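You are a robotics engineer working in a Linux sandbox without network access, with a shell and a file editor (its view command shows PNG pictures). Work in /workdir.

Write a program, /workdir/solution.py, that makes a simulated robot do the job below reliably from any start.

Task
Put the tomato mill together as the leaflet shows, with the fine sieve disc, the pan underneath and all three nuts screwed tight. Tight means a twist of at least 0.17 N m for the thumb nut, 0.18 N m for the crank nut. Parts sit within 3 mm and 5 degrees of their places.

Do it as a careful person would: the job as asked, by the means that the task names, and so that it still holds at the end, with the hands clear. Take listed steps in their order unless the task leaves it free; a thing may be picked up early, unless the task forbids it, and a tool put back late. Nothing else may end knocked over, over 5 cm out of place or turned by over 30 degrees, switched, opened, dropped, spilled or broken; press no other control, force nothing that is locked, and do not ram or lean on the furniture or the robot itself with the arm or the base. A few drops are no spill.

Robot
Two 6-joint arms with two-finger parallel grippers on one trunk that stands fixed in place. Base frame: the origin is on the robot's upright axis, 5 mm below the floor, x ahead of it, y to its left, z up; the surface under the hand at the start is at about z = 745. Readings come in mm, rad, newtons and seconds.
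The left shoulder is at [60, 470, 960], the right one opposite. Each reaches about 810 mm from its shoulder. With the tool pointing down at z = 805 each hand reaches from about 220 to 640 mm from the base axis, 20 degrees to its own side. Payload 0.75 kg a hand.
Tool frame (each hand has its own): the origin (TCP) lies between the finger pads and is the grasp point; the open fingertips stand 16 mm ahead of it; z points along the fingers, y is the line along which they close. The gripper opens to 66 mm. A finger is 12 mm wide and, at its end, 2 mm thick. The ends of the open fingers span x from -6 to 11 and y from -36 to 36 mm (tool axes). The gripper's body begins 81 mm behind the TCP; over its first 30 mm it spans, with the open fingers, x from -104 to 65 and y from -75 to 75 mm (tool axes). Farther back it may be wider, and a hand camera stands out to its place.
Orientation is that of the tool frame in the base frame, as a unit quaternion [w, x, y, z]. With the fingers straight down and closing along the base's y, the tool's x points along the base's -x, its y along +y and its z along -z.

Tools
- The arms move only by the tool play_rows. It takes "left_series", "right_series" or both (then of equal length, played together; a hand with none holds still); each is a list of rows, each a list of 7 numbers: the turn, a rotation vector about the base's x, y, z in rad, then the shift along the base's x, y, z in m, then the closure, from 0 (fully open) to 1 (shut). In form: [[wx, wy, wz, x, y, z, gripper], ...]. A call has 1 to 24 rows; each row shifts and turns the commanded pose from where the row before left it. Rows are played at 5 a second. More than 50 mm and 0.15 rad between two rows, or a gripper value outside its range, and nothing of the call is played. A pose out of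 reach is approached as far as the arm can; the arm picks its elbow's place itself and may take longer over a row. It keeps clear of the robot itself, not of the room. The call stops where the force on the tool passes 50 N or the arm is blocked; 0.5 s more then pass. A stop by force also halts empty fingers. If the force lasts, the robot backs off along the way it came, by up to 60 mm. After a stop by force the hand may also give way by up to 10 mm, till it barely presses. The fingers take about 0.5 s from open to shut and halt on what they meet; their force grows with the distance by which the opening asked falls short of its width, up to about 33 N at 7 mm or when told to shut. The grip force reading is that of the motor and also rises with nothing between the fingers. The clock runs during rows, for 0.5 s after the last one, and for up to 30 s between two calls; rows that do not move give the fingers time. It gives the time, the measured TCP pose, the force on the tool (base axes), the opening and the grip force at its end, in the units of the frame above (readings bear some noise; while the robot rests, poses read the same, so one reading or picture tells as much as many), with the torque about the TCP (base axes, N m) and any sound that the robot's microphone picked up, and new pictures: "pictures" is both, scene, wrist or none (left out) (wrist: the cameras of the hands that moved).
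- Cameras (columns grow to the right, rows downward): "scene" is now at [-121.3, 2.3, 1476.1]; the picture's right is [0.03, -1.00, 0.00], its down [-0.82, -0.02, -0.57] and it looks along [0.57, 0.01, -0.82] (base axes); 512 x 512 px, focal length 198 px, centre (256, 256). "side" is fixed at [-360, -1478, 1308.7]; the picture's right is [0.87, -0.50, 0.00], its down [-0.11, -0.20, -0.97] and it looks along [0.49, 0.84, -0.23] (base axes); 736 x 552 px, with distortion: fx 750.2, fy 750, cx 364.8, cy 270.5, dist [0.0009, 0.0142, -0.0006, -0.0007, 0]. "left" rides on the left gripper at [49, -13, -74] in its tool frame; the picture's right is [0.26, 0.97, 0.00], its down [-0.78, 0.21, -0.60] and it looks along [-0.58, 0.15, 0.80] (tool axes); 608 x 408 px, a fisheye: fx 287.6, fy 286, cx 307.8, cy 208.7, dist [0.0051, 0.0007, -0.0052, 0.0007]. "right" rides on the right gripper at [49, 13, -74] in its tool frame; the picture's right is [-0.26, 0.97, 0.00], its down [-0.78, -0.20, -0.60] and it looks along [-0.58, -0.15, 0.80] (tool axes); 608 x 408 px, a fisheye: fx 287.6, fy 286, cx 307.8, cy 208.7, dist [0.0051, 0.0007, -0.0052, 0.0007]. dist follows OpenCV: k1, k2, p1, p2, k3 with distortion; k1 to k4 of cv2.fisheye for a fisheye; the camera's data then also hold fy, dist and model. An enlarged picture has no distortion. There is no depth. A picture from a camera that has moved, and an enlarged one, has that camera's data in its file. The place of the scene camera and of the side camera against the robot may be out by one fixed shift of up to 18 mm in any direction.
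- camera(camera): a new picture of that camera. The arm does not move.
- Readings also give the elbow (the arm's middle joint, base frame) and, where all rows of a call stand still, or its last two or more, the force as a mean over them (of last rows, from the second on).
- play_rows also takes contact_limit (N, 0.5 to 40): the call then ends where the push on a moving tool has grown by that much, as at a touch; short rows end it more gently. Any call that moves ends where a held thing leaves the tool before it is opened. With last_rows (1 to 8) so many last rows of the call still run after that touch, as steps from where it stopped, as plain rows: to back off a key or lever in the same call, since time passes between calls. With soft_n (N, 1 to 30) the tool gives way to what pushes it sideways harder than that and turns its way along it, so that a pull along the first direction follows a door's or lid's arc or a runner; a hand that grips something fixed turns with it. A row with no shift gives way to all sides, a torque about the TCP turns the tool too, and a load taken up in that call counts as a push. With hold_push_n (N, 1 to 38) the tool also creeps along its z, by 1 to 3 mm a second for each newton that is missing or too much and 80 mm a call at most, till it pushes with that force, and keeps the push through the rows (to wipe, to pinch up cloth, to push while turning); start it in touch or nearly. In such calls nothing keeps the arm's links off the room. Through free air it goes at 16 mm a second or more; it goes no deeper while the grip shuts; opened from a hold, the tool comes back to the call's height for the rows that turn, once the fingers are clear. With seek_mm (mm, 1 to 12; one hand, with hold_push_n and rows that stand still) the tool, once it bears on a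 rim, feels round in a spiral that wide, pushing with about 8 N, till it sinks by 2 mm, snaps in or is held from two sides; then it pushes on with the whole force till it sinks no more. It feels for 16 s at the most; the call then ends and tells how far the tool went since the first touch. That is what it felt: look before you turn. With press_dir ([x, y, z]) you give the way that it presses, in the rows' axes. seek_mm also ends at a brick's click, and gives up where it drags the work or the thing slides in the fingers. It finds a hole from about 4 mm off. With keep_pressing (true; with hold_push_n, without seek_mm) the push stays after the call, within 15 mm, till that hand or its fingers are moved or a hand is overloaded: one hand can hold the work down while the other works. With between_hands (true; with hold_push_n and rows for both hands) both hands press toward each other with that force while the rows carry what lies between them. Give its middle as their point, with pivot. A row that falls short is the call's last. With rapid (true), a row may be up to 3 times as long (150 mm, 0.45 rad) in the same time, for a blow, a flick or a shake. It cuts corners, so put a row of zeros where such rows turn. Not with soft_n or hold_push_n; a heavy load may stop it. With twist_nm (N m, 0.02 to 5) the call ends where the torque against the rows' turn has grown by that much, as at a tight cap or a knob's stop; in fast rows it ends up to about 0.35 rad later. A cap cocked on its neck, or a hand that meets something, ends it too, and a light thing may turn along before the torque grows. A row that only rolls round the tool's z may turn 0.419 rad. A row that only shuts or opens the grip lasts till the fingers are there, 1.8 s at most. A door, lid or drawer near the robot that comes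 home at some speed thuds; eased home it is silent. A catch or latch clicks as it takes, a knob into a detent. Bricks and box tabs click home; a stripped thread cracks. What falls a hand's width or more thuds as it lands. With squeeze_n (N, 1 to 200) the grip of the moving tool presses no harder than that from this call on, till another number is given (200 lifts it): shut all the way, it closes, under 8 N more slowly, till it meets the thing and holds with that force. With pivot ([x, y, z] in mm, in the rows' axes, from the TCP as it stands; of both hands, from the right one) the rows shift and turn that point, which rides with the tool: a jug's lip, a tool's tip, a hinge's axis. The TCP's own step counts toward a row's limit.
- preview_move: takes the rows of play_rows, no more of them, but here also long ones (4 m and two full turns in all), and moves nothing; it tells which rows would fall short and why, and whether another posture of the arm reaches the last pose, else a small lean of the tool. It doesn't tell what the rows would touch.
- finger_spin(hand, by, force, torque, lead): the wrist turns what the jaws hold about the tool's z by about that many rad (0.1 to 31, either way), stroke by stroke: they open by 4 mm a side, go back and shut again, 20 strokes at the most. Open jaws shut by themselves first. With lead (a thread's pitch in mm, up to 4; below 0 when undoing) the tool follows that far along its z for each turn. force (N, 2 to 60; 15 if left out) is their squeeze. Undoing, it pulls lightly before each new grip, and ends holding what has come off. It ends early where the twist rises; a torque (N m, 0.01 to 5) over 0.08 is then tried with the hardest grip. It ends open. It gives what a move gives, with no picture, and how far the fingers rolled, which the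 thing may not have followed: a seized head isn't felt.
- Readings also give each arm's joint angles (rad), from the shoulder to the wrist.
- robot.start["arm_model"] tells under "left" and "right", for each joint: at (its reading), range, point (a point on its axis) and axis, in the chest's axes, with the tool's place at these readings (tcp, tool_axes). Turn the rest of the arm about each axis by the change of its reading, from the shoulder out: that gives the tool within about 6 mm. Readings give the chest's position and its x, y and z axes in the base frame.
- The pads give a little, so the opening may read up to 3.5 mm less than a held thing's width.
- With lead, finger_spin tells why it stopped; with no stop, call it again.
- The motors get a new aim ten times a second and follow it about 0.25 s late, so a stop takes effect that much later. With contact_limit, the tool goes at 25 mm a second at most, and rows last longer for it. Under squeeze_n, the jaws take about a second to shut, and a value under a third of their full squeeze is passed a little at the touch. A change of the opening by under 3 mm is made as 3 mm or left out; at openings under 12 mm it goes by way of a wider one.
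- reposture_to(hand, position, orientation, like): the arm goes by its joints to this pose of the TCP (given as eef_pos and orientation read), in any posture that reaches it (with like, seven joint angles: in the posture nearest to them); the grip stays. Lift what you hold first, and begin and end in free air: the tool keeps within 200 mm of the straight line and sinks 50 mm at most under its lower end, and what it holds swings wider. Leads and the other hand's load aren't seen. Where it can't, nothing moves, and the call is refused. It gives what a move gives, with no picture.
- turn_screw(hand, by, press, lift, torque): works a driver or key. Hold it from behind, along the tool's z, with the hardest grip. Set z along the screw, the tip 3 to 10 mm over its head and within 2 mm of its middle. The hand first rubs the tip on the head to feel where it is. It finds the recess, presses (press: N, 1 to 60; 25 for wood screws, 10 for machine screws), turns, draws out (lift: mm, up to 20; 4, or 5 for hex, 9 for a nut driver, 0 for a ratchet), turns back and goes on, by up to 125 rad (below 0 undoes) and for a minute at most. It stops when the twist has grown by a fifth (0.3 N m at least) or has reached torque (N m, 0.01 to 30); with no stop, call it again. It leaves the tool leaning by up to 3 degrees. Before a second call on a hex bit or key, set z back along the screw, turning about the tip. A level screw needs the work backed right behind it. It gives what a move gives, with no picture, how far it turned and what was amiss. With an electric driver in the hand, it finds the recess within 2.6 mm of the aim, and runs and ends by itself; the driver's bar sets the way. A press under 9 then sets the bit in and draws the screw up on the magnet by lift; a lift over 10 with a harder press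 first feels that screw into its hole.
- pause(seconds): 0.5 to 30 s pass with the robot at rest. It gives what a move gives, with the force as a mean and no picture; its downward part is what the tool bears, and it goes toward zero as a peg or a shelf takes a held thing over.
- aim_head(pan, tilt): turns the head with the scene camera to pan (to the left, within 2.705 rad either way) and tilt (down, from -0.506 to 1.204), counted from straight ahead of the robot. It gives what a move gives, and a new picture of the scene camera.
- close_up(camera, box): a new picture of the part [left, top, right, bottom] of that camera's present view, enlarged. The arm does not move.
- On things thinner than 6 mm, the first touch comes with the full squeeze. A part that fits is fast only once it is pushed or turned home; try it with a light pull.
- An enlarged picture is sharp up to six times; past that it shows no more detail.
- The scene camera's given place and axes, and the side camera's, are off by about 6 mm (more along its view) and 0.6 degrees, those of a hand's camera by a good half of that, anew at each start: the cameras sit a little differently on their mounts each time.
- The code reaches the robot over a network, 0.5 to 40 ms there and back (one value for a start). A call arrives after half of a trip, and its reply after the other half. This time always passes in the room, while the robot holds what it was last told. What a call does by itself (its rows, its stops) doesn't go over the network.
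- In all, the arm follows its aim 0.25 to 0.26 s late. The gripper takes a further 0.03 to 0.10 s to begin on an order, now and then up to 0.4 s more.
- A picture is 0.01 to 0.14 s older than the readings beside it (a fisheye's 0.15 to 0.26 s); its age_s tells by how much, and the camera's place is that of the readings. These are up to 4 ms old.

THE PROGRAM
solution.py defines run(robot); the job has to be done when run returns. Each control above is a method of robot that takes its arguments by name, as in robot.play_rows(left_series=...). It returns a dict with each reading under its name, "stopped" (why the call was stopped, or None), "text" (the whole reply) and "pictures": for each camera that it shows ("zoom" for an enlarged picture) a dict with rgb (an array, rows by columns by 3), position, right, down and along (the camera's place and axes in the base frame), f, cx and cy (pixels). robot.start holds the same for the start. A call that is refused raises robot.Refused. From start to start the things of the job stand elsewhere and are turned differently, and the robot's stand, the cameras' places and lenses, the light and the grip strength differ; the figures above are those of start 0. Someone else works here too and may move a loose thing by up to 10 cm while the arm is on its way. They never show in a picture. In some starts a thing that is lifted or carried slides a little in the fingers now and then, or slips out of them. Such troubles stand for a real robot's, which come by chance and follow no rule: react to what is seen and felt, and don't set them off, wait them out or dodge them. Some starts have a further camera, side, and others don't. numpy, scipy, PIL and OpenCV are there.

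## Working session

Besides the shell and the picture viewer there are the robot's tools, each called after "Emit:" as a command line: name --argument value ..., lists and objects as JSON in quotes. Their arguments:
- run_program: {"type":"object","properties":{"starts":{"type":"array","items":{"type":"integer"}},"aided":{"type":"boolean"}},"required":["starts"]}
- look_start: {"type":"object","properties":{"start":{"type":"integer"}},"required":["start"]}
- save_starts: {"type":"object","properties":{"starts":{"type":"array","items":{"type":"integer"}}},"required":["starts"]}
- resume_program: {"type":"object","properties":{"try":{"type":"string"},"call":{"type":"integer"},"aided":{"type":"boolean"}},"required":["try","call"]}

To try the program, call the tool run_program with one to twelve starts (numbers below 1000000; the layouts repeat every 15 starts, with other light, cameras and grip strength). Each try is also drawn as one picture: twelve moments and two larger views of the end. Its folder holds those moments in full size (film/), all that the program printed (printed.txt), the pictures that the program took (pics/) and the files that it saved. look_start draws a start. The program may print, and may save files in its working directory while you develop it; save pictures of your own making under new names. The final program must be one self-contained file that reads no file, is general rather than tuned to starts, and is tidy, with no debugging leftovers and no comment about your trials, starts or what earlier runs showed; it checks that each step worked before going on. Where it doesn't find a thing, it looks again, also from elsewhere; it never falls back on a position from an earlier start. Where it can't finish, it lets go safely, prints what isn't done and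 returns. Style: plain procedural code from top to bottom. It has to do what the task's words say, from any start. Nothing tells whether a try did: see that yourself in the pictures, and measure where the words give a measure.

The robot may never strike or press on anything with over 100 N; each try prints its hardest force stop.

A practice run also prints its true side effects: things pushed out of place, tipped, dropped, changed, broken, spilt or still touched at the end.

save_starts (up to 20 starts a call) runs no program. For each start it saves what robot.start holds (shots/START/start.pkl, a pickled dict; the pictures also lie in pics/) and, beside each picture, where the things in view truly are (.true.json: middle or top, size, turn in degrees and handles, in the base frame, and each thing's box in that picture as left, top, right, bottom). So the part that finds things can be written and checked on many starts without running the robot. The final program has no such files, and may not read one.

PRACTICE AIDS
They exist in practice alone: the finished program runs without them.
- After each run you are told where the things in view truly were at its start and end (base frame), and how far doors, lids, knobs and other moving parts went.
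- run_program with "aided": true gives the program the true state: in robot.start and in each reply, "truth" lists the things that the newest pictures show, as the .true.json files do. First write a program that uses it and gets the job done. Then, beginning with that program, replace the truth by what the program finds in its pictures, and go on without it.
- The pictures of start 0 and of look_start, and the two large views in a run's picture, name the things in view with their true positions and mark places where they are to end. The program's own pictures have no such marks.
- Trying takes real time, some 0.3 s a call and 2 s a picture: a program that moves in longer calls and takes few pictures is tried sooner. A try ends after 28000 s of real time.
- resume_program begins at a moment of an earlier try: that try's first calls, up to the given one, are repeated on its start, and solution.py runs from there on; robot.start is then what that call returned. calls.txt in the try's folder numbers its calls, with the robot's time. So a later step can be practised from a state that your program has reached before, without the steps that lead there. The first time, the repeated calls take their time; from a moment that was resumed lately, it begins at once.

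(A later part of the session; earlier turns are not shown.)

Emit:
run_program --starts '[67,68,69,70,71,72,73,74,75,76,77,78]' --aided false

```text
start 67: the program ran to its end; ended at 1901 s after 1545 calls; force stops 0; side effects: none; picture: runs/061_start67/film.png
truly, at the start (base frame, mm): mill frame middle [491.0, 132.0, 821.0], turned -80.0 degrees; catch pan middle [462.0, 503.0, 770.0], turned -77.0 degrees; fine sieve disc middle [414.0, 330.0, 757.0], turned -77.0 degrees; paddle rotor middle [634.0, -30.0, 802.0], turned -77.0 degrees; coil spring middle [685.0, -154.0, 765.0], turned -77.0 degrees; cross bar middle [548.0, -102.0, 761.0], turned -77.0 degrees; crank middle [631.0, -127.0, 767.0], turned -77.0 degrees; thumb nut middle [473.0, -46.0, 755.0], turned -77.0 degrees; thumb nut middle [487.0, -111.0, 755.0], turned -77.0 degrees; crank nut middle [503.0, -180.0, 756.0], turned -77.0 degrees; pan board middle [465.0, 422.0, 743.0], turned -77.0 degrees; coarse sieve disc middle [552.0, 361.0, 759.0], turned -77.0 degrees
truly, at the end (base frame, mm): mill frame middle [286.0, -47.0, 821.0], turned 174.0 degrees; catch pan middle [289.0, -9.0, 769.0], turned 174.0 degrees; fine sieve disc middle [285.0, -46.0, 822.0], turned -128.0 degrees; paddle rotor middle [286.0, -46.0, 868.0], turned 169.0 degrees; coil spring middle [287.0, -45.0, 867.0], turned 169.0 degrees; cross bar middle [287.0, -46.0, 888.0], turned 174.0 degrees; crank middle [289.0, -17.0, 915.0], turned 175.0 degrees; thumb nut middle [200.0, -37.0, 898.0], turned -21.0 degrees; thumb nut middle [373.0, -56.0, 898.0], turned -79.0 degrees; crank nut middle [286.0, -45.0, 916.0], turned -49.0 degrees; pan board middle [465.0, 422.0, 743.0], turned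 -77.0 degrees; coarse sieve disc middle [552.0, 361.0, 759.0], turned -77.0 degrees; checked towel middle [626.0, -442.0, 761.0], its own corners [[596.0, -441.0, 740.0], [705.0, -367.0, 740.0], [735.0, -453.0, 740.0], [508.0, -572.0, 740.0]], 23% lying open
Trying again, as the pan is not where it was expected.
The thumb nut is tight: the wrist reads 0.33 N m.
The thumb nut is tight: the wrist reads 0.32 N m.
Trying again, as the crank had to be laid out anew.
The crank nut is tight: the wrist reads 0.34 N m.
The crank nut is tight: the wrist reads 0.34 N m.

start 68: the program ran to its end; ended at 1961 s after 1643 calls; force stops 0; side effects: none; picture: runs/061_start68/film.png
truly, at the start (base frame, mm): mill frame middle [509.0, -12.0, 819.0], turned -96.0 degrees; catch pan middle [573.0, 339.0, 768.0], turned -92.0 degrees; fine sieve disc middle [488.0, 203.0, 754.0], turned -92.0 degrees; paddle rotor middle [602.0, -211.0, 800.0], turned -93.0 degrees; coil spring middle [618.0, -348.0, 761.0], turned -93.0 degrees; cross bar middle [496.0, -258.0, 758.0], turned -93.0 degrees; crank middle [571.0, -307.0, 764.0], turned -93.0 degrees; thumb nut middle [438.0, -182.0, 751.0], turned -93.0 degrees; thumb nut middle [434.0, -250.0, 751.0], turned -93.0 degrees; crank nut middle [429.0, -323.0, 752.0], turned -93.0 degrees; crank board middle [530.0, -260.0, 748.0], turned -93.0 degrees; pan board middle [557.0, 270.0, 740.0], turned -92.0 degrees; coarse sieve disc middle [622.0, 198.0, 756.0], turned -92.0 degrees; checked towel middle [491.0, -607.0, 757.0], its own corners [[463.0, -598.0, 735.0], [587.0, -555.0, 735.0], [594.0, -645.0, 735.0], [345.0, -702.0, 736.0]], 23% lying open
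truly, at the end (base frame, mm): mill frame middle [281.0, -58.0, 819.0], turned 177.0 degrees; catch pan middle [283.0, -20.0, 766.0], turned 177.0 degrees; fine sieve disc middle [281.0, -57.0, 821.0], turned -134.0 degrees; paddle rotor middle [281.0, -57.0, 868.0], turned 176.0 degrees; coil spring middle [280.0, -57.0, 866.0], turned -171.0 degrees; cross bar middle [281.0, -57.0, 888.0], turned 178.0 degrees; crank middle [281.0, -28.0, 916.0], turned 179.0 degrees; thumb nut middle [191.0, -54.0, 899.0], turned -131.0 degrees; thumb nut middle [370.0, -62.0, 899.0], turned -167.0 degrees; crank nut middle [281.0, -57.0, 917.0], turned 163.0 degrees; checked towel middle [491.0, -607.0, 757.0], its own corners [[463.0, -598.0, 735.0], [587.0, -555.0, 735.0], [594.0, -645.0, 735.0], [345.0, -702.0, 736.0]], 23% lying open; pan board middle [557.0, 270.0, 740.0], turned -92.0 degrees; crank board middle [529.0, -263.0, 748.0], turned -94.0 degrees
Trying again, as the pan does not sit in its place.
The thumb nut is tight: the wrist reads 0.36 N m.
The thumb nut is tight: the wrist reads 0.33 N m.
The crank nut is tight: the wrist reads 0.32 N m.
The crank nut is tight: the wrist reads 0.32 N m.
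The crank nut is tight: the wrist reads 0.35 N m.
The crank nut is tight: the wrist reads 0.32 N m.
The crank nut is tight: the wrist reads 0.32 N m.
The crank nut is tight: the wrist reads 0.33 N m.

start 69: the program ran to its end; ended at 1815 s after 1567 calls; force stops 0; side effects: none; picture: runs/061_start69/film.png
truly, at the start (base frame, mm): mill frame middle [526.0, 62.0, 822.0], turned -93.0 degrees; catch pan middle [550.0, 414.0, 770.0], turned -88.0 degrees; fine sieve disc middle [468.0, 259.0, 757.0], turned -88.0 degrees; paddle rotor middle [609.0, -138.0, 803.0], turned -88.0 degrees; coil spring middle [636.0, -272.0, 765.0], turned -88.0 degrees; cross bar middle [509.0, -193.0, 761.0], turned -88.0 degrees; crank middle [587.0, -234.0, 767.0], turned -88.0 degrees; thumb nut middle [445.0, -123.0, 755.0], turned -88.0 degrees; thumb nut middle [447.0, -190.0, 755.0], turned -88.0 degrees; crank nut middle [449.0, -262.0, 756.0], turned -88.0 degrees; crank board middle [543.0, -192.0, 752.0], turned -88.0 degrees
truly, at the end (base frame, mm): mill frame middle [290.0, -42.0, 822.0], turned 169.0 degrees; catch pan middle [297.0, -6.0, 769.0], turned 168.0 degrees; fine sieve disc middle [290.0, -43.0, 823.0], turned -135.0 degrees; paddle rotor middle [291.0, -42.0, 870.0], turned 166.0 degrees; coil spring middle [291.0, -41.0, 869.0], turned -168.0 degrees; cross bar middle [291.0, -42.0, 890.0], turned 168.0 degrees; crank middle [297.0, -12.0, 918.0], turned 168.0 degrees; thumb nut middle [204.0, -25.0, 901.0], turned -52.0 degrees; thumb nut middle [377.0, -60.0, 901.0], turned -78.0 degrees; crank nut middle [291.0, -41.0, 919.0], turned -103.0 degrees; checked towel middle [535.0, -542.0, 760.0], its own corners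 [[506.0, -536.0, 739.0], [627.0, -483.0, 739.0], [640.0, -573.0, 739.0], [396.0, -648.0, 739.0]], 23% lying open; pan board middle [537.0, 337.0, 743.0], turned -88.0 degrees
The thumb nut is tight: the wrist reads 0.35 N m.
The thumb nut is tight: the wrist reads 0.33 N m.
The crank nut is tight: the wrist reads 0.32 N m.
The crank nut is tight: the wrist reads 0.34 N m.

start 70: the program ran to its end; ended at 1784 s after 1549 calls; force stops 0; side effects: none; picture: runs/061_start70/film.png
truly, at the start (base frame, mm): mill frame middle [547.0, 6.0, 824.0], turned -88.0 degrees; catch pan middle [589.0, 349.0, 772.0], turned -92.0 degrees; fine sieve disc middle [504.0, 204.0, 759.0], turned -92.0 degrees; paddle rotor middle [639.0, -221.0, 805.0], turned -93.0 degrees; coil spring middle [657.0, -355.0, 767.0], turned -93.0 degrees; cross bar middle [537.0, -268.0, 763.0], turned -93.0 degrees; crank middle [611.0, -315.0, 769.0], turned -93.0 degrees; thumb nut middle [478.0, -194.0, 757.0], turned -93.0 degrees; thumb nut middle [475.0, -261.0, 757.0], turned -93.0 degrees; crank nut middle [472.0, -332.0, 758.0], turned -93.0 degrees; pan board middle [572.0, 275.0, 745.0], turned -92.0 degrees; coarse sieve disc middle [638.0, 199.0, 761.0], turned -92.0 degrees
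truly, at the end (base frame, mm): mill frame middle [293.0, -42.0, 824.0], turned 166.0 degrees; catch pan middle [302.0, -7.0, 771.0], turned 166.0 degrees; fine sieve disc middle [293.0, -41.0, 825.0], turned -131.0 degrees; paddle rotor middle [293.0, -41.0, 871.0], turned 164.0 degrees; coil spring middle [293.0, -41.0, 870.0], turned 159.0 degrees; cross bar middle [293.0, -42.0, 891.0], turned 166.0 degrees; crank middle [299.0, -12.0, 919.0], turned 167.0 degrees; thumb nut middle [208.0, -21.0, 902.0], turned 174.0 degrees; thumb nut middle [378.0, -63.0, 902.0], turned 177.0 degrees; crank nut middle [293.0, -41.0, 920.0], turned 69.0 degrees; checked towel middle [510.0, -602.0, 763.0], its own corners [[482.0, -593.0, 741.0], [606.0, -549.0, 741.0], [613.0, -640.0, 741.0], [364.0, -698.0, 742.0]], 23% lying open
Trying again, as the pan does not sit in its place.
The thumb nut is tight: the wrist reads 0.32 N m.
The thumb nut is tight: the wrist reads 0.32 N m.
The crank nut is tight: the wrist reads 0.32 N m.
The crank nut is tight: the wrist reads 0.31 N m.

start 71: the program ran to its end; ended at 1633 s after 1343 calls; force stops 0; side effects: none; picture: runs/061_start71/film.png
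truly, at the start (base frame, mm): mill frame middle [589.0, -2.0, 825.0], turned -93.0 degrees; catch pan middle [594.0, 345.0, 774.0], turned -92.0 degrees; fine sieve disc middle [508.0, 196.0, 761.0], turned -92.0 degrees; paddle rotor middle [580.0, -213.0, 806.0], turned -97.0 degrees; coil spring middle [589.0, -348.0, 768.0], turned -97.0 degrees; cross bar middle [474.0, -253.0, 765.0], turned -97.0 degrees; crank middle [545.0, -305.0, 771.0], turned -97.0 degrees; thumb nut middle [421.0, -175.0, 758.0], turned -97.0 degrees; thumb nut middle [413.0, -242.0, 758.0], turned -97.0 degrees; crank nut middle [405.0, -313.0, 760.0], turned -97.0 degrees; crank board middle [508.0, -257.0, 755.0], turned -97.0 degrees; pan board middle [577.0, 269.0, 747.0], turned -92.0 degrees; coarse sieve disc middle [641.0, 190.0, 763.0], turned -92.0 degrees
truly, at the end (base frame, mm): mill frame middle [288.0, -52.0, 825.0], turned 171.0 degrees; catch pan middle [294.0, -15.0, 773.0], turned 171.0 degrees; fine sieve disc middle [288.0, -51.0, 826.0], turned -131.0 degrees; paddle rotor middle [287.0, -51.0, 873.0], turned 166.0 degrees; coil spring middle [287.0, -51.0, 871.0], turned 176.0 degrees; cross bar middle [288.0, -51.0, 893.0], turned 171.0 degrees; crank middle [292.0, -22.0, 920.0], turned 172.0 degrees; thumb nut middle [201.0, -38.0, 903.0], turned 128.0 degrees; thumb nut middle [374.0, -66.0, 903.0], turned 112.0 degrees; crank nut middle [287.0, -51.0, 921.0], turned 78.0 degrees; checked towel middle [510.0, -608.0, 764.0], its own corners [[482.0, -599.0, 743.0], [606.0, -556.0, 743.0], [612.0, -646.0, 743.0], [363.0, -703.0, 743.0]], 23% lying open; crank board middle [509.0, -256.0, 755.0], turned -96.0 degrees
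Trying again, as the pan does not sit in its place.
The thumb nut is tight: the wrist reads 0.34 N m.
The thumb nut is tight: the wrist reads 0.33 N m.
The crank nut is tight: the wrist reads 0.33 N m.
The crank nut is tight: the wrist reads 0.32 N m.

start 72: the program ran to its end; ended at 1850 s after 1552 calls; force stops 0; side effects: none; picture: runs/061_start72/film.png
truly, at the start (base frame, mm): mill frame middle [637.0, 63.0, 833.0], turned -92.0 degrees; catch pan middle [625.0, 417.0, 780.0], turned -94.0 degrees; fine sieve disc middle [526.0, 277.0, 767.0], turned -94.0 degrees; paddle rotor middle [614.0, -142.0, 814.0], turned -92.0 degrees; coil spring middle [634.0, -280.0, 775.0], turned -92.0 degrees; cross bar middle [509.0, -192.0, 771.0], turned -92.0 degrees; crank middle [586.0, -239.0, 777.0], turned -92.0 degrees; thumb nut middle [448.0, -116.0, 764.0], turned -92.0 degrees; thumb nut middle [446.0, -185.0, 764.0], turned -92.0 degrees; crank nut middle [443.0, -258.0, 766.0], turned -92.0 degrees; crank board middle [544.0, -193.0, 762.0], turned -92.0 degrees
truly, at the end (base frame, mm): mill frame middle [282.0, -53.0, 833.0], turned 173.0 degrees; catch pan middle [286.0, -14.0, 779.0], turned 174.0 degrees; fine sieve disc middle [282.0, -52.0, 835.0], turned -129.0 degrees; paddle rotor middle [282.0, -52.0, 882.0], turned 175.0 degrees; coil spring middle [282.0, -52.0, 881.0], turned -165.0 degrees; cross bar middle [282.0, -52.0, 903.0], turned 173.0 degrees; crank middle [285.0, -23.0, 931.0], turned 174.0 degrees; thumb nut middle [371.0, -64.0, 914.0], turned -87.0 degrees; thumb nut middle [192.0, -43.0, 914.0], turned -36.0 degrees; crank nut middle [282.0, -52.0, 932.0], turned -129.0 degrees; checked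 towel middle [507.0, -529.0, 770.0], its own corners [[479.0, -520.0, 749.0], [605.0, -481.0, 749.0], [608.0, -571.0, 749.0], [357.0, -619.0, 749.0]], 23% lying open
Trying again, as the left arm stopped: stopped in row 6 (left hand): the held thing left the tool; the commanded pose is now the measured one.
The thumb nut is tight: the wrist reads 0.33 N m.
The thumb nut is tight: the wrist reads 0.30 N m.
The crank nut is tight: the wrist reads 0.32 N m.
The crank nut is tight: the wrist reads 0.33 N m.
The crank nut is tight: the wrist reads 0.36 N m.
The crank nut is tight: the wrist reads 0.33 N m.
The crank nut is tight: the wrist reads 0.32 N m.
The crank nut is tight: the wrist reads 0.34 N m.

start 73: the program ran to its end; ended at 2045 s after 1661 calls; force stops 0; side effects: none; picture: runs/061_start73/film.png
truly, at the start (base frame, mm): mill frame middle [616.0, 108.0, 831.0], turned -89.0 degrees; catch pan middle [599.0, 460.0, 779.0], turned -92.0 degrees; fine sieve disc middle [508.0, 317.0, 766.0], turned -92.0 degrees; paddle rotor middle [607.0, -99.0, 812.0], turned -86.0 degrees; coil spring middle [640.0, -234.0, 773.0], turned -86.0 degrees; cross bar middle [508.0, -160.0, 770.0], turned -86.0 degrees; crank middle [588.0, -198.0, 776.0], turned -86.0 degrees; thumb nut middle [440.0, -91.0, 763.0], turned -86.0 degrees; thumb nut middle [444.0, -159.0, 763.0], turned -86.0 degrees; crank nut middle [449.0, -232.0, 765.0], turned -86.0 degrees; checked towel middle [520.0, -490.0, 769.0], its own corners [[492.0, -481.0, 748.0], [615.0, -437.0, 748.0], [623.0, -527.0, 748.0], [374.0, -586.0, 748.0]], 23% lying open; crank board middle [542.0, -157.0, 760.0], turned -86.0 degrees
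truly, at the end (base frame, mm): mill frame middle [288.0, -62.0, 831.0], turned 177.0 degrees; catch pan middle [290.0, -23.0, 778.0], turned 177.0 degrees; fine sieve disc middle [288.0, -62.0, 833.0], turned -136.0 degrees; paddle rotor middle [288.0, -62.0, 880.0], turned 177.0 degrees; coil spring middle [289.0, -62.0, 879.0], turned -157.0 degrees; cross bar middle [288.0, -62.0, 901.0], turned 177.0 degrees; crank middle [288.0, -32.0, 929.0], turned 179.0 degrees; thumb nut middle [198.0, -58.0, 911.0], turned 91.0 degrees; thumb nut middle [377.0, -66.0, 911.0], turned 165.0 degrees; crank nut middle [288.0, -62.0, 929.0], turned 125.0 degrees; checked towel middle [520.0, -490.0, 769.0], its own corners [[492.0, -481.0, 748.0], [615.0, -437.0, 748.0], [623.0, -527.0, 748.0], [374.0, -586.0, 748.0]], 23% lying open; pan board middle [582.0, 388.0, 752.0], turned -92.0 degrees
Trying again, as the left arm stopped: stopped in row 1 (left hand): the arm was blocked; the commanded pose is now the measured one.
Trying again, as the right arm stopped: stopped in row 17 (right hand): the held thing left the tool; the commanded pose is now the measured one.
Trying again, as the pan is not where it was expected.
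The thumb nut is tight: the wrist reads 0.33 N m.
The thumb nut is tight: the wrist reads 0.31 N m.
The crank nut is tight: the wrist reads 0.33 N m.
The crank nut is tight: the wrist reads 0.32 N m.

start 74: the program ran to its end; ended at 1820 s after 1566 calls; force stops 0; side effects: none; picture: runs/061_start74/film.png
truly, at the start (base frame, mm): mill frame middle [527.0, 67.0, 817.0], turned -95.0 degrees; catch pan middle [565.0, 418.0, 767.0], turned -87.0 degrees; fine sieve disc middle [491.0, 269.0, 754.0], turned -87.0 degrees; paddle rotor middle [644.0, -141.0, 798.0], turned -88.0 degrees; coil spring middle [671.0, -272.0, 761.0], turned -88.0 degrees; cross bar middle [546.0, -196.0, 758.0], turned -88.0 degrees; crank middle [622.0, -236.0, 764.0], turned -88.0 degrees; thumb nut middle [483.0, -127.0, 751.0], turned -88.0 degrees; thumb nut middle [485.0, -193.0, 751.0], turned -88.0 degrees; crank nut middle [487.0, -263.0, 753.0], turned -88.0 degrees; crank board middle [579.0, -195.0, 749.0], turned -88.0 degrees
truly, at the end (base frame, mm): mill frame middle [292.0, -54.0, 817.0], turned 167.0 degrees; catch pan middle [300.0, -20.0, 766.0], turned 167.0 degrees; fine sieve disc middle [293.0, -53.0, 819.0], turned -136.0 degrees; paddle rotor middle [293.0, -53.0, 864.0], turned 167.0 degrees; coil spring middle [293.0, -53.0, 863.0], turned 177.0 degrees; cross bar middle [292.0, -53.0, 884.0], turned 167.0 degrees; crank middle [298.0, -25.0, 911.0], turned 169.0 degrees; thumb nut middle [208.0, -34.0, 894.0], turned -104.0 degrees; thumb nut middle [376.0, -74.0, 894.0], turned -119.0 degrees; crank nut middle [293.0, -53.0, 912.0], turned -171.0 degrees; checked towel middle [573.0, -535.0, 757.0], its own corners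 [[544.0, -529.0, 736.0], [663.0, -474.0, 736.0], [679.0, -563.0, 736.0], [436.0, -643.0, 736.0]], 23% lying open; pan board middle [555.0, 345.0, 740.0], turned -87.0 degrees
Trying again, as the left arm stopped: stopped in row 4 (left hand): the held thing left the tool; the commanded pose is now the measured one.
Trying again, as the pan does not sit in its place.
The thumb nut is tight: the wrist reads 0.32 N m.
Trying again, as the right arm stopped: stopped in row 1 (right hand): the held thing left the tool; the commanded pose is now the measured one.
The thumb nut is tight: the wrist reads 0.28 N m.
The crank nut is tight: the wrist reads 0.32 N m.
The crank nut is tight: the wrist reads 0.34 N m.

start 75: the program ran to its end; ended at 1846 s after 1534 calls; force stops 0; side effects: none; picture: runs/061_start75/film.png
truly, at the start (base frame, mm): mill frame middle [499.0, 21.0, 828.0], turned -89.0 degrees; catch pan middle [554.0, 367.0, 778.0], turned -89.0 degrees; fine sieve disc middle [475.0, 216.0, 765.0], turned -89.0 degrees; paddle rotor middle [616.0, -200.0, 809.0], turned -99.0 degrees; coil spring middle [619.0, -335.0, 771.0], turned -99.0 degrees; cross bar middle [510.0, -236.0, 768.0], turned -99.0 degrees; crank middle [578.0, -290.0, 774.0], turned -99.0 degrees; thumb nut middle [460.0, -156.0, 761.0], turned -99.0 degrees; thumb nut middle [449.0, -222.0, 761.0], turned -99.0 degrees; crank nut middle [438.0, -292.0, 763.0], turned -99.0 degrees; crank board middle [542.0, -241.0, 758.0], turned -99.0 degrees
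truly, at the end (base frame, mm): mill frame middle [283.0, -58.0, 828.0], turned 174.0 degrees; catch pan middle [287.0, -21.0, 776.0], turned 174.0 degrees; fine sieve disc middle [283.0, -57.0, 829.0], turned -137.0 degrees; paddle rotor middle [283.0, -57.0, 875.0], turned 169.0 degrees; coil spring middle [283.0, -56.0, 874.0], turned 175.0 degrees; cross bar middle [284.0, -57.0, 895.0], turned 174.0 degrees; crank middle [285.0, -28.0, 923.0], turned 175.0 degrees; thumb nut middle [196.0, -49.0, 906.0], turned 168.0 degrees; thumb nut middle [370.0, -67.0, 906.0], turned 155.0 degrees; crank nut middle [283.0, -56.0, 923.0], turned 106.0 degrees; checked towel middle [517.0, -588.0, 767.0], its own corners [[489.0, -580.0, 746.0], [610.0, -531.0, 746.0], [622.0, -621.0, 746.0], [375.0, -690.0, 746.0]], 23% lying open; pan board middle [541.0, 292.0, 750.0], turned -89.0 degrees
Trying again, as the pan does not sit in its place.
Trying again, as the disc is not where it was expected.
The thumb nut is tight: the wrist reads 0.32 N m.
The thumb nut is tight: the wrist reads 0.33 N m.
The crank nut is tight: the wrist reads 0.33 N m.
The crank nut is tight: the wrist reads 0.35 N m.

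start 76: the program ran to its end; ended at 1772 s after 1399 calls; force stops 0; side effects: none; picture: runs/061_start76/film.png
truly, at the start (base frame, mm): mill frame middle [609.0, 85.0, 830.0], turned -84.0 degrees; catch pan middle [565.0, 436.0, 778.0], turned -86.0 degrees; fine sieve disc middle [487.0, 281.0, 765.0], turned -86.0 degrees; paddle rotor middle [621.0, -135.0, 811.0], turned -95.0 degrees; coil spring middle [633.0, -271.0, 773.0], turned -95.0 degrees; cross bar middle [516.0, -178.0, 770.0], turned -95.0 degrees; crank middle [588.0, -228.0, 775.0], turned -95.0 degrees; thumb nut middle [461.0, -101.0, 763.0], turned -95.0 degrees; thumb nut middle [455.0, -168.0, 763.0], turned -95.0 degrees; crank nut middle [448.0, -240.0, 764.0], turned -95.0 degrees; crank board middle [550.0, -182.0, 760.0], turned -95.0 degrees; pan board middle [554.0, 360.0, 751.0], turned -86.0 degrees
truly, at the end (base frame, mm): mill frame middle [284.0, -37.0, 830.0], turned 173.0 degrees; catch pan middle [290.0, 2.0, 777.0], turned 173.0 degrees; fine sieve disc middle [283.0, -37.0, 832.0], turned -133.0 degrees; paddle rotor middle [283.0, -37.0, 878.0], turned 79.0 degrees; coil spring middle [283.0, -37.0, 877.0], turned 125.0 degrees; cross bar middle [284.0, -37.0, 898.0], turned 173.0 degrees; crank middle [286.0, -8.0, 926.0], turned 174.0 degrees; thumb nut middle [372.0, -48.0, 909.0], turned 152.0 degrees; thumb nut middle [196.0, -26.0, 909.0], turned 148.0 degrees; crank nut middle [283.0, -37.0, 926.0], turned 114.0 degrees; checked towel middle [578.0, -519.0, 769.0], its own corners [[549.0, -513.0, 747.0], [668.0, -457.0, 747.0], [684.0, -547.0, 747.0], [442.0, -629.0, 748.0]], 23% lying open; pan board middle [554.0,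 360.0, 751.0], turned -86.0 degrees
Trying again, as the pan does not sit in its place.
The thumb nut is tight: the wrist reads 0.33 N m.
The thumb nut is tight: the wrist reads 0.32 N m.
The crank nut is tight: the wrist reads 0.32 N m.
The crank nut is tight: the wrist reads 0.32 N m.

start 77: the program ran to its end; ended at 2133 s after 1691 calls; force stops 0; side effects: none; picture: runs/061_start77/film.png
truly, at the start (base frame, mm): mill frame middle [585.0, 72.0, 816.0], turned -92.0 degrees; catch pan middle [546.0, 431.0, 766.0], turned -86.0 degrees; fine sieve disc middle [469.0, 276.0, 753.0], turned -86.0 degrees; paddle rotor middle [627.0, -131.0, 798.0], turned -81.0 degrees; coil spring middle [672.0, -258.0, 760.0], turned -81.0 degrees; cross bar middle [538.0, -198.0, 757.0], turned -81.0 degrees; crank middle [619.0, -228.0, 763.0], turned -81.0 degrees; thumb nut middle [466.0, -138.0, 750.0], turned -81.0 degrees; thumb nut middle [476.0, -204.0, 750.0], turned -81.0 degrees; crank nut middle [488.0, -274.0, 752.0], turned -81.0 degrees; checked towel middle [558.0, -524.0, 756.0], its own corners [[529.0, -518.0, 735.0], [648.0, -462.0, 735.0], [664.0, -551.0, 735.0], [421.0, -633.0, 735.0]], 23% lying open
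truly, at the end (base frame, mm): mill frame middle [286.0, -53.0, 816.0], turned 173.0 degrees; catch pan middle [291.0, -17.0, 765.0], turned 172.0 degrees; fine sieve disc middle [285.0, -53.0, 818.0], turned -137.0 degrees; paddle rotor middle [285.0, -52.0, 864.0], turned 170.0 degrees; coil spring middle [286.0, -52.0, 862.0], turned -170.0 degrees; cross bar middle [286.0, -53.0, 884.0], turned 173.0 degrees; crank middle [289.0, -23.0, 911.0], turned 174.0 degrees; thumb nut middle [199.0, -42.0, 894.0], turned -125.0 degrees; thumb nut middle [372.0, -64.0, 894.0], turned -135.0 degrees; crank nut middle [286.0, -52.0, 912.0], turned 165.0 degrees; checked towel middle [558.0, -524.0, 756.0], its own corners [[529.0, -518.0, 735.0], [648.0, -462.0, 735.0], [664.0, -551.0, 735.0], [421.0, -633.0, 735.0]], 23% lying open; pan board middle [535.0, 355.0, 739.0], turned -86.0 degrees
Trying again, as the pan does not sit in its place.
Trying again, as the pan does not sit in its place.
Trying again, as the disc is not where it was expected.
The thumb nut is tight: the wrist reads 0.33 N m.
The thumb nut is tight: the wrist reads 0.34 N m.
The crank nut is tight: the wrist reads 0.32 N m.
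The crank nut is tight: the wrist reads 0.32 N m.
The crank nut is tight: the wrist reads 0.32 N m.
The crank nut is tight: the wrist reads 0.33 N m.
The crank nut is tight: the wrist reads 0.33 N m.
The crank nut is tight: the wrist reads 0.33 N m.

start 78: the program ran to its end; ended at 2357 s after 1953 calls; force stops 0; side effects: none; picture: runs/061_start78/film.png
truly, at the start (base frame, mm): mill frame middle [519.0, 34.0, 818.0], turned -90.0 degrees; catch pan middle [561.0, 381.0, 766.0], turned -90.0 degrees; fine sieve disc middle [475.0, 242.0, 753.0], turned -90.0 degrees; paddle rotor middle [567.0, -179.0, 799.0], turned -89.0 degrees; coil spring middle [593.0, -313.0, 761.0], turned -89.0 degrees; cross bar middle [467.0, -233.0, 758.0], turned -89.0 degrees; crank middle [544.0, -276.0, 763.0], turned -89.0 degrees; thumb nut middle [404.0, -162.0, 751.0], turned -89.0 degrees; thumb nut middle [405.0, -229.0, 751.0], turned -89.0 degrees; crank nut middle [406.0, -301.0, 752.0], turned -89.0 degrees; crank board middle [501.0, -233.0, 748.0], turned -89.0 degrees
truly, at the end (base frame, mm): mill frame middle [286.0, -46.0, 818.0], turned 166.0 degrees; catch pan middle [295.0, -9.0, 765.0], turned 167.0 degrees; fine sieve disc middle [286.0, -45.0, 819.0], turned -130.0 degrees; paddle rotor middle [286.0, -45.0, 866.0], turned 164.0 degrees; coil spring middle [287.0, -45.0, 865.0], turned 172.0 degrees; cross bar middle [286.0, -46.0, 886.0], turned 166.0 degrees; crank middle [292.0, -16.0, 914.0], turned 167.0 degrees; thumb nut middle [372.0, -67.0, 897.0], turned 6.0 degrees; thumb nut middle [200.0, -26.0, 897.0], turned 21.0 degrees; crank nut middle [286.0, -45.0, 914.0], turned -86.0 degrees; checked towel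 middle [509.0, -568.0, 757.0], its own corners [[481.0, -560.0, 736.0], [603.0, -513.0, 736.0], [613.0, -602.0, 736.0], [366.0, -668.0, 736.0]], 23% lying open; pan board middle [546.0, 311.0, 739.0], turned -90.0 degrees
Trying again, as the pan does not sit in its place.
Trying again, as the thumb nut is not where it was expected.
The thumb nut is tight: the wrist reads 0.33 N m.
The thumb nut is tight: the wrist reads 0.35 N m.
The crank nut is tight: the wrist reads 0.32 N m.
The crank nut is tight: the wrist reads 0.32 N m.
The crank nut is tight: the wrist reads 0.32 N m.
The crank nut is tight: the wrist reads 0.33 N m.
The crank nut is tight: the wrist reads 0.32 N m.
The crank nut is tight: the wrist reads 0.34 N m.
Trying again, as the crank nut does not sit in its place.
The crank nut is tight: the wrist reads 0.33 N m.
The crank nut is tight: the wrist reads 0.33 N m.
The crank nut is tight: the wrist reads 0.34 N m.
The crank nut is tight: the wrist reads 0.33 N m.
The crank nut is tight: the wrist reads 0.33 N m.
```

```bash
cd /workdir; cmp solution.py /tmp/final_v61.py && echo same; cat /tmp/e43.py | cut -c1-300 | head -30; ls runs/061_start67 | head; tail -5 runs/061_start67/calls.txt | cut -c1-400
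```

```text
same
import numpy as np
R={53:[(279,-56,819,177),(282,-18,766,176),(279,-56,821),(279,-56,868,173),(280,-57,866),(279,-56,888,177),(281,-27,916,175),(190,-51,899),(368,-61,899),(279,-56,917)],
54:[(279,-57,822,175),(281,-20,769,176),(279,-57,823),(279,-56,870,166),(279,-57,869),(279,-56,890,175),(284,-27,918,170),(191,-48,901),(367,-65,901),(279,-56,918)],
55:[(294,-44,824,167),(303,-9,771,167),(294,-45,825),(294,-44,871,160),(294,-44,870),(294,-44,891,167),(301,-16,919,165),(209,-25,902),(380,-64,902),(294,-44,920)],
56:[(285,-42,825,171),(291,-6,773,171),(285,-43,826),(284,-43,873,167),(285,-43,871),(285,-43,893,171),(291,-15,920,168),(198,-29,903),(372,-56,903),(285,-43,921)],
59:[(291,-50,817,169),(299,-14,766,168),(290,-51,819),(290,-50,864,164),(289,-51,863),(291,-50,884,169),(296,-22,911,169),(206,-33,894),(375,-67,894),(290,-50,912)],
60:[(282,-62,828,175),(285,-24,776,175),(282,-62,829),(282,-62,875,172),(283,-62,874),(283,-62,895,175),(285,-33,923,175),(195,-54,906),(369,-70,906),(282,-62,923)],
61:[(288,-39,830,167),(296,-2,777,167),(287,-40,832),(287,-39,878,72),(287,-40,877),(288,-39,898,167),(295,-11,926,165),(374,-58,909),(202,-19,909),(287,-39,927)],
62:[(289,-58,816,171),(293,-20,765,171),(288,-58,818),(288,-57,864,164),(289,-58,862),(289,-58,884,171),(294,-29,911,169),(203,-45,894),(375,-71,894),(288,-57,911)],
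63:[(281,-52,818,179),(283,-15,765,179),(281,-53,819),(281,-52,866,173),(282,-51,865),(282,-52,886,178),(284,-21,913,176),(193,-50,897),(370,-55,897),(282,-50,915)],
64:[(289,-51,823,170),(296,-15,771,170),(289,-52,824),(290,-52,870,165),(289,-52,869),(290,-51,890,170),(296,-23,917,168),(203,-36,900),(375,-66,900),(290,-51,918)],
65:[(309,-31,823,176),(311,9,769,176),(309,-31,825),(309,-31,873,170),(309,-31,872),(309,-31,894,176),(313,-1,923,173),(400,-37,905),(218,-25,905),(309,-31,923)],
66:[(285,-58,821,176),(288,-21,769,176),(284,-59,822),(284,-58,868,170),(284,-57,867),(285,-57,888,176),(288,-29,916,172),(197,-52,899),(372,-64,899),(285,-58,917)]}
for s,r in R.items():
    m=np.array(r[0][:3]);a=np.radians(r[0][3]-180);M=np.array([[np.cos(a),np.sin(a),0],[-np.sin(a),np.cos(a),0],[0,0,1]])
    sc=np.linalg.norm(np.subtract(r[7],r[8]))/176
    print(s,'%.3f'%sc,*[str(np.round(M@(np.array(p[:3])-m)).astype(int).tolist()+([p[3]-r[0][3]] if len(p)>3 else [])).replace(' ','') for p in r[1:]],'crank-rotor',(r[6][3]-r[3][3])%90)
calls.txt
film
film.png
pics
printed.txt
solution.py
1541 1892.2 s play_rows
1542 1893.2 s play_rows
1543 1894.7 s play_rows
1544 1896.0 s play_rows
1545 1901.2 s play_rows
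```

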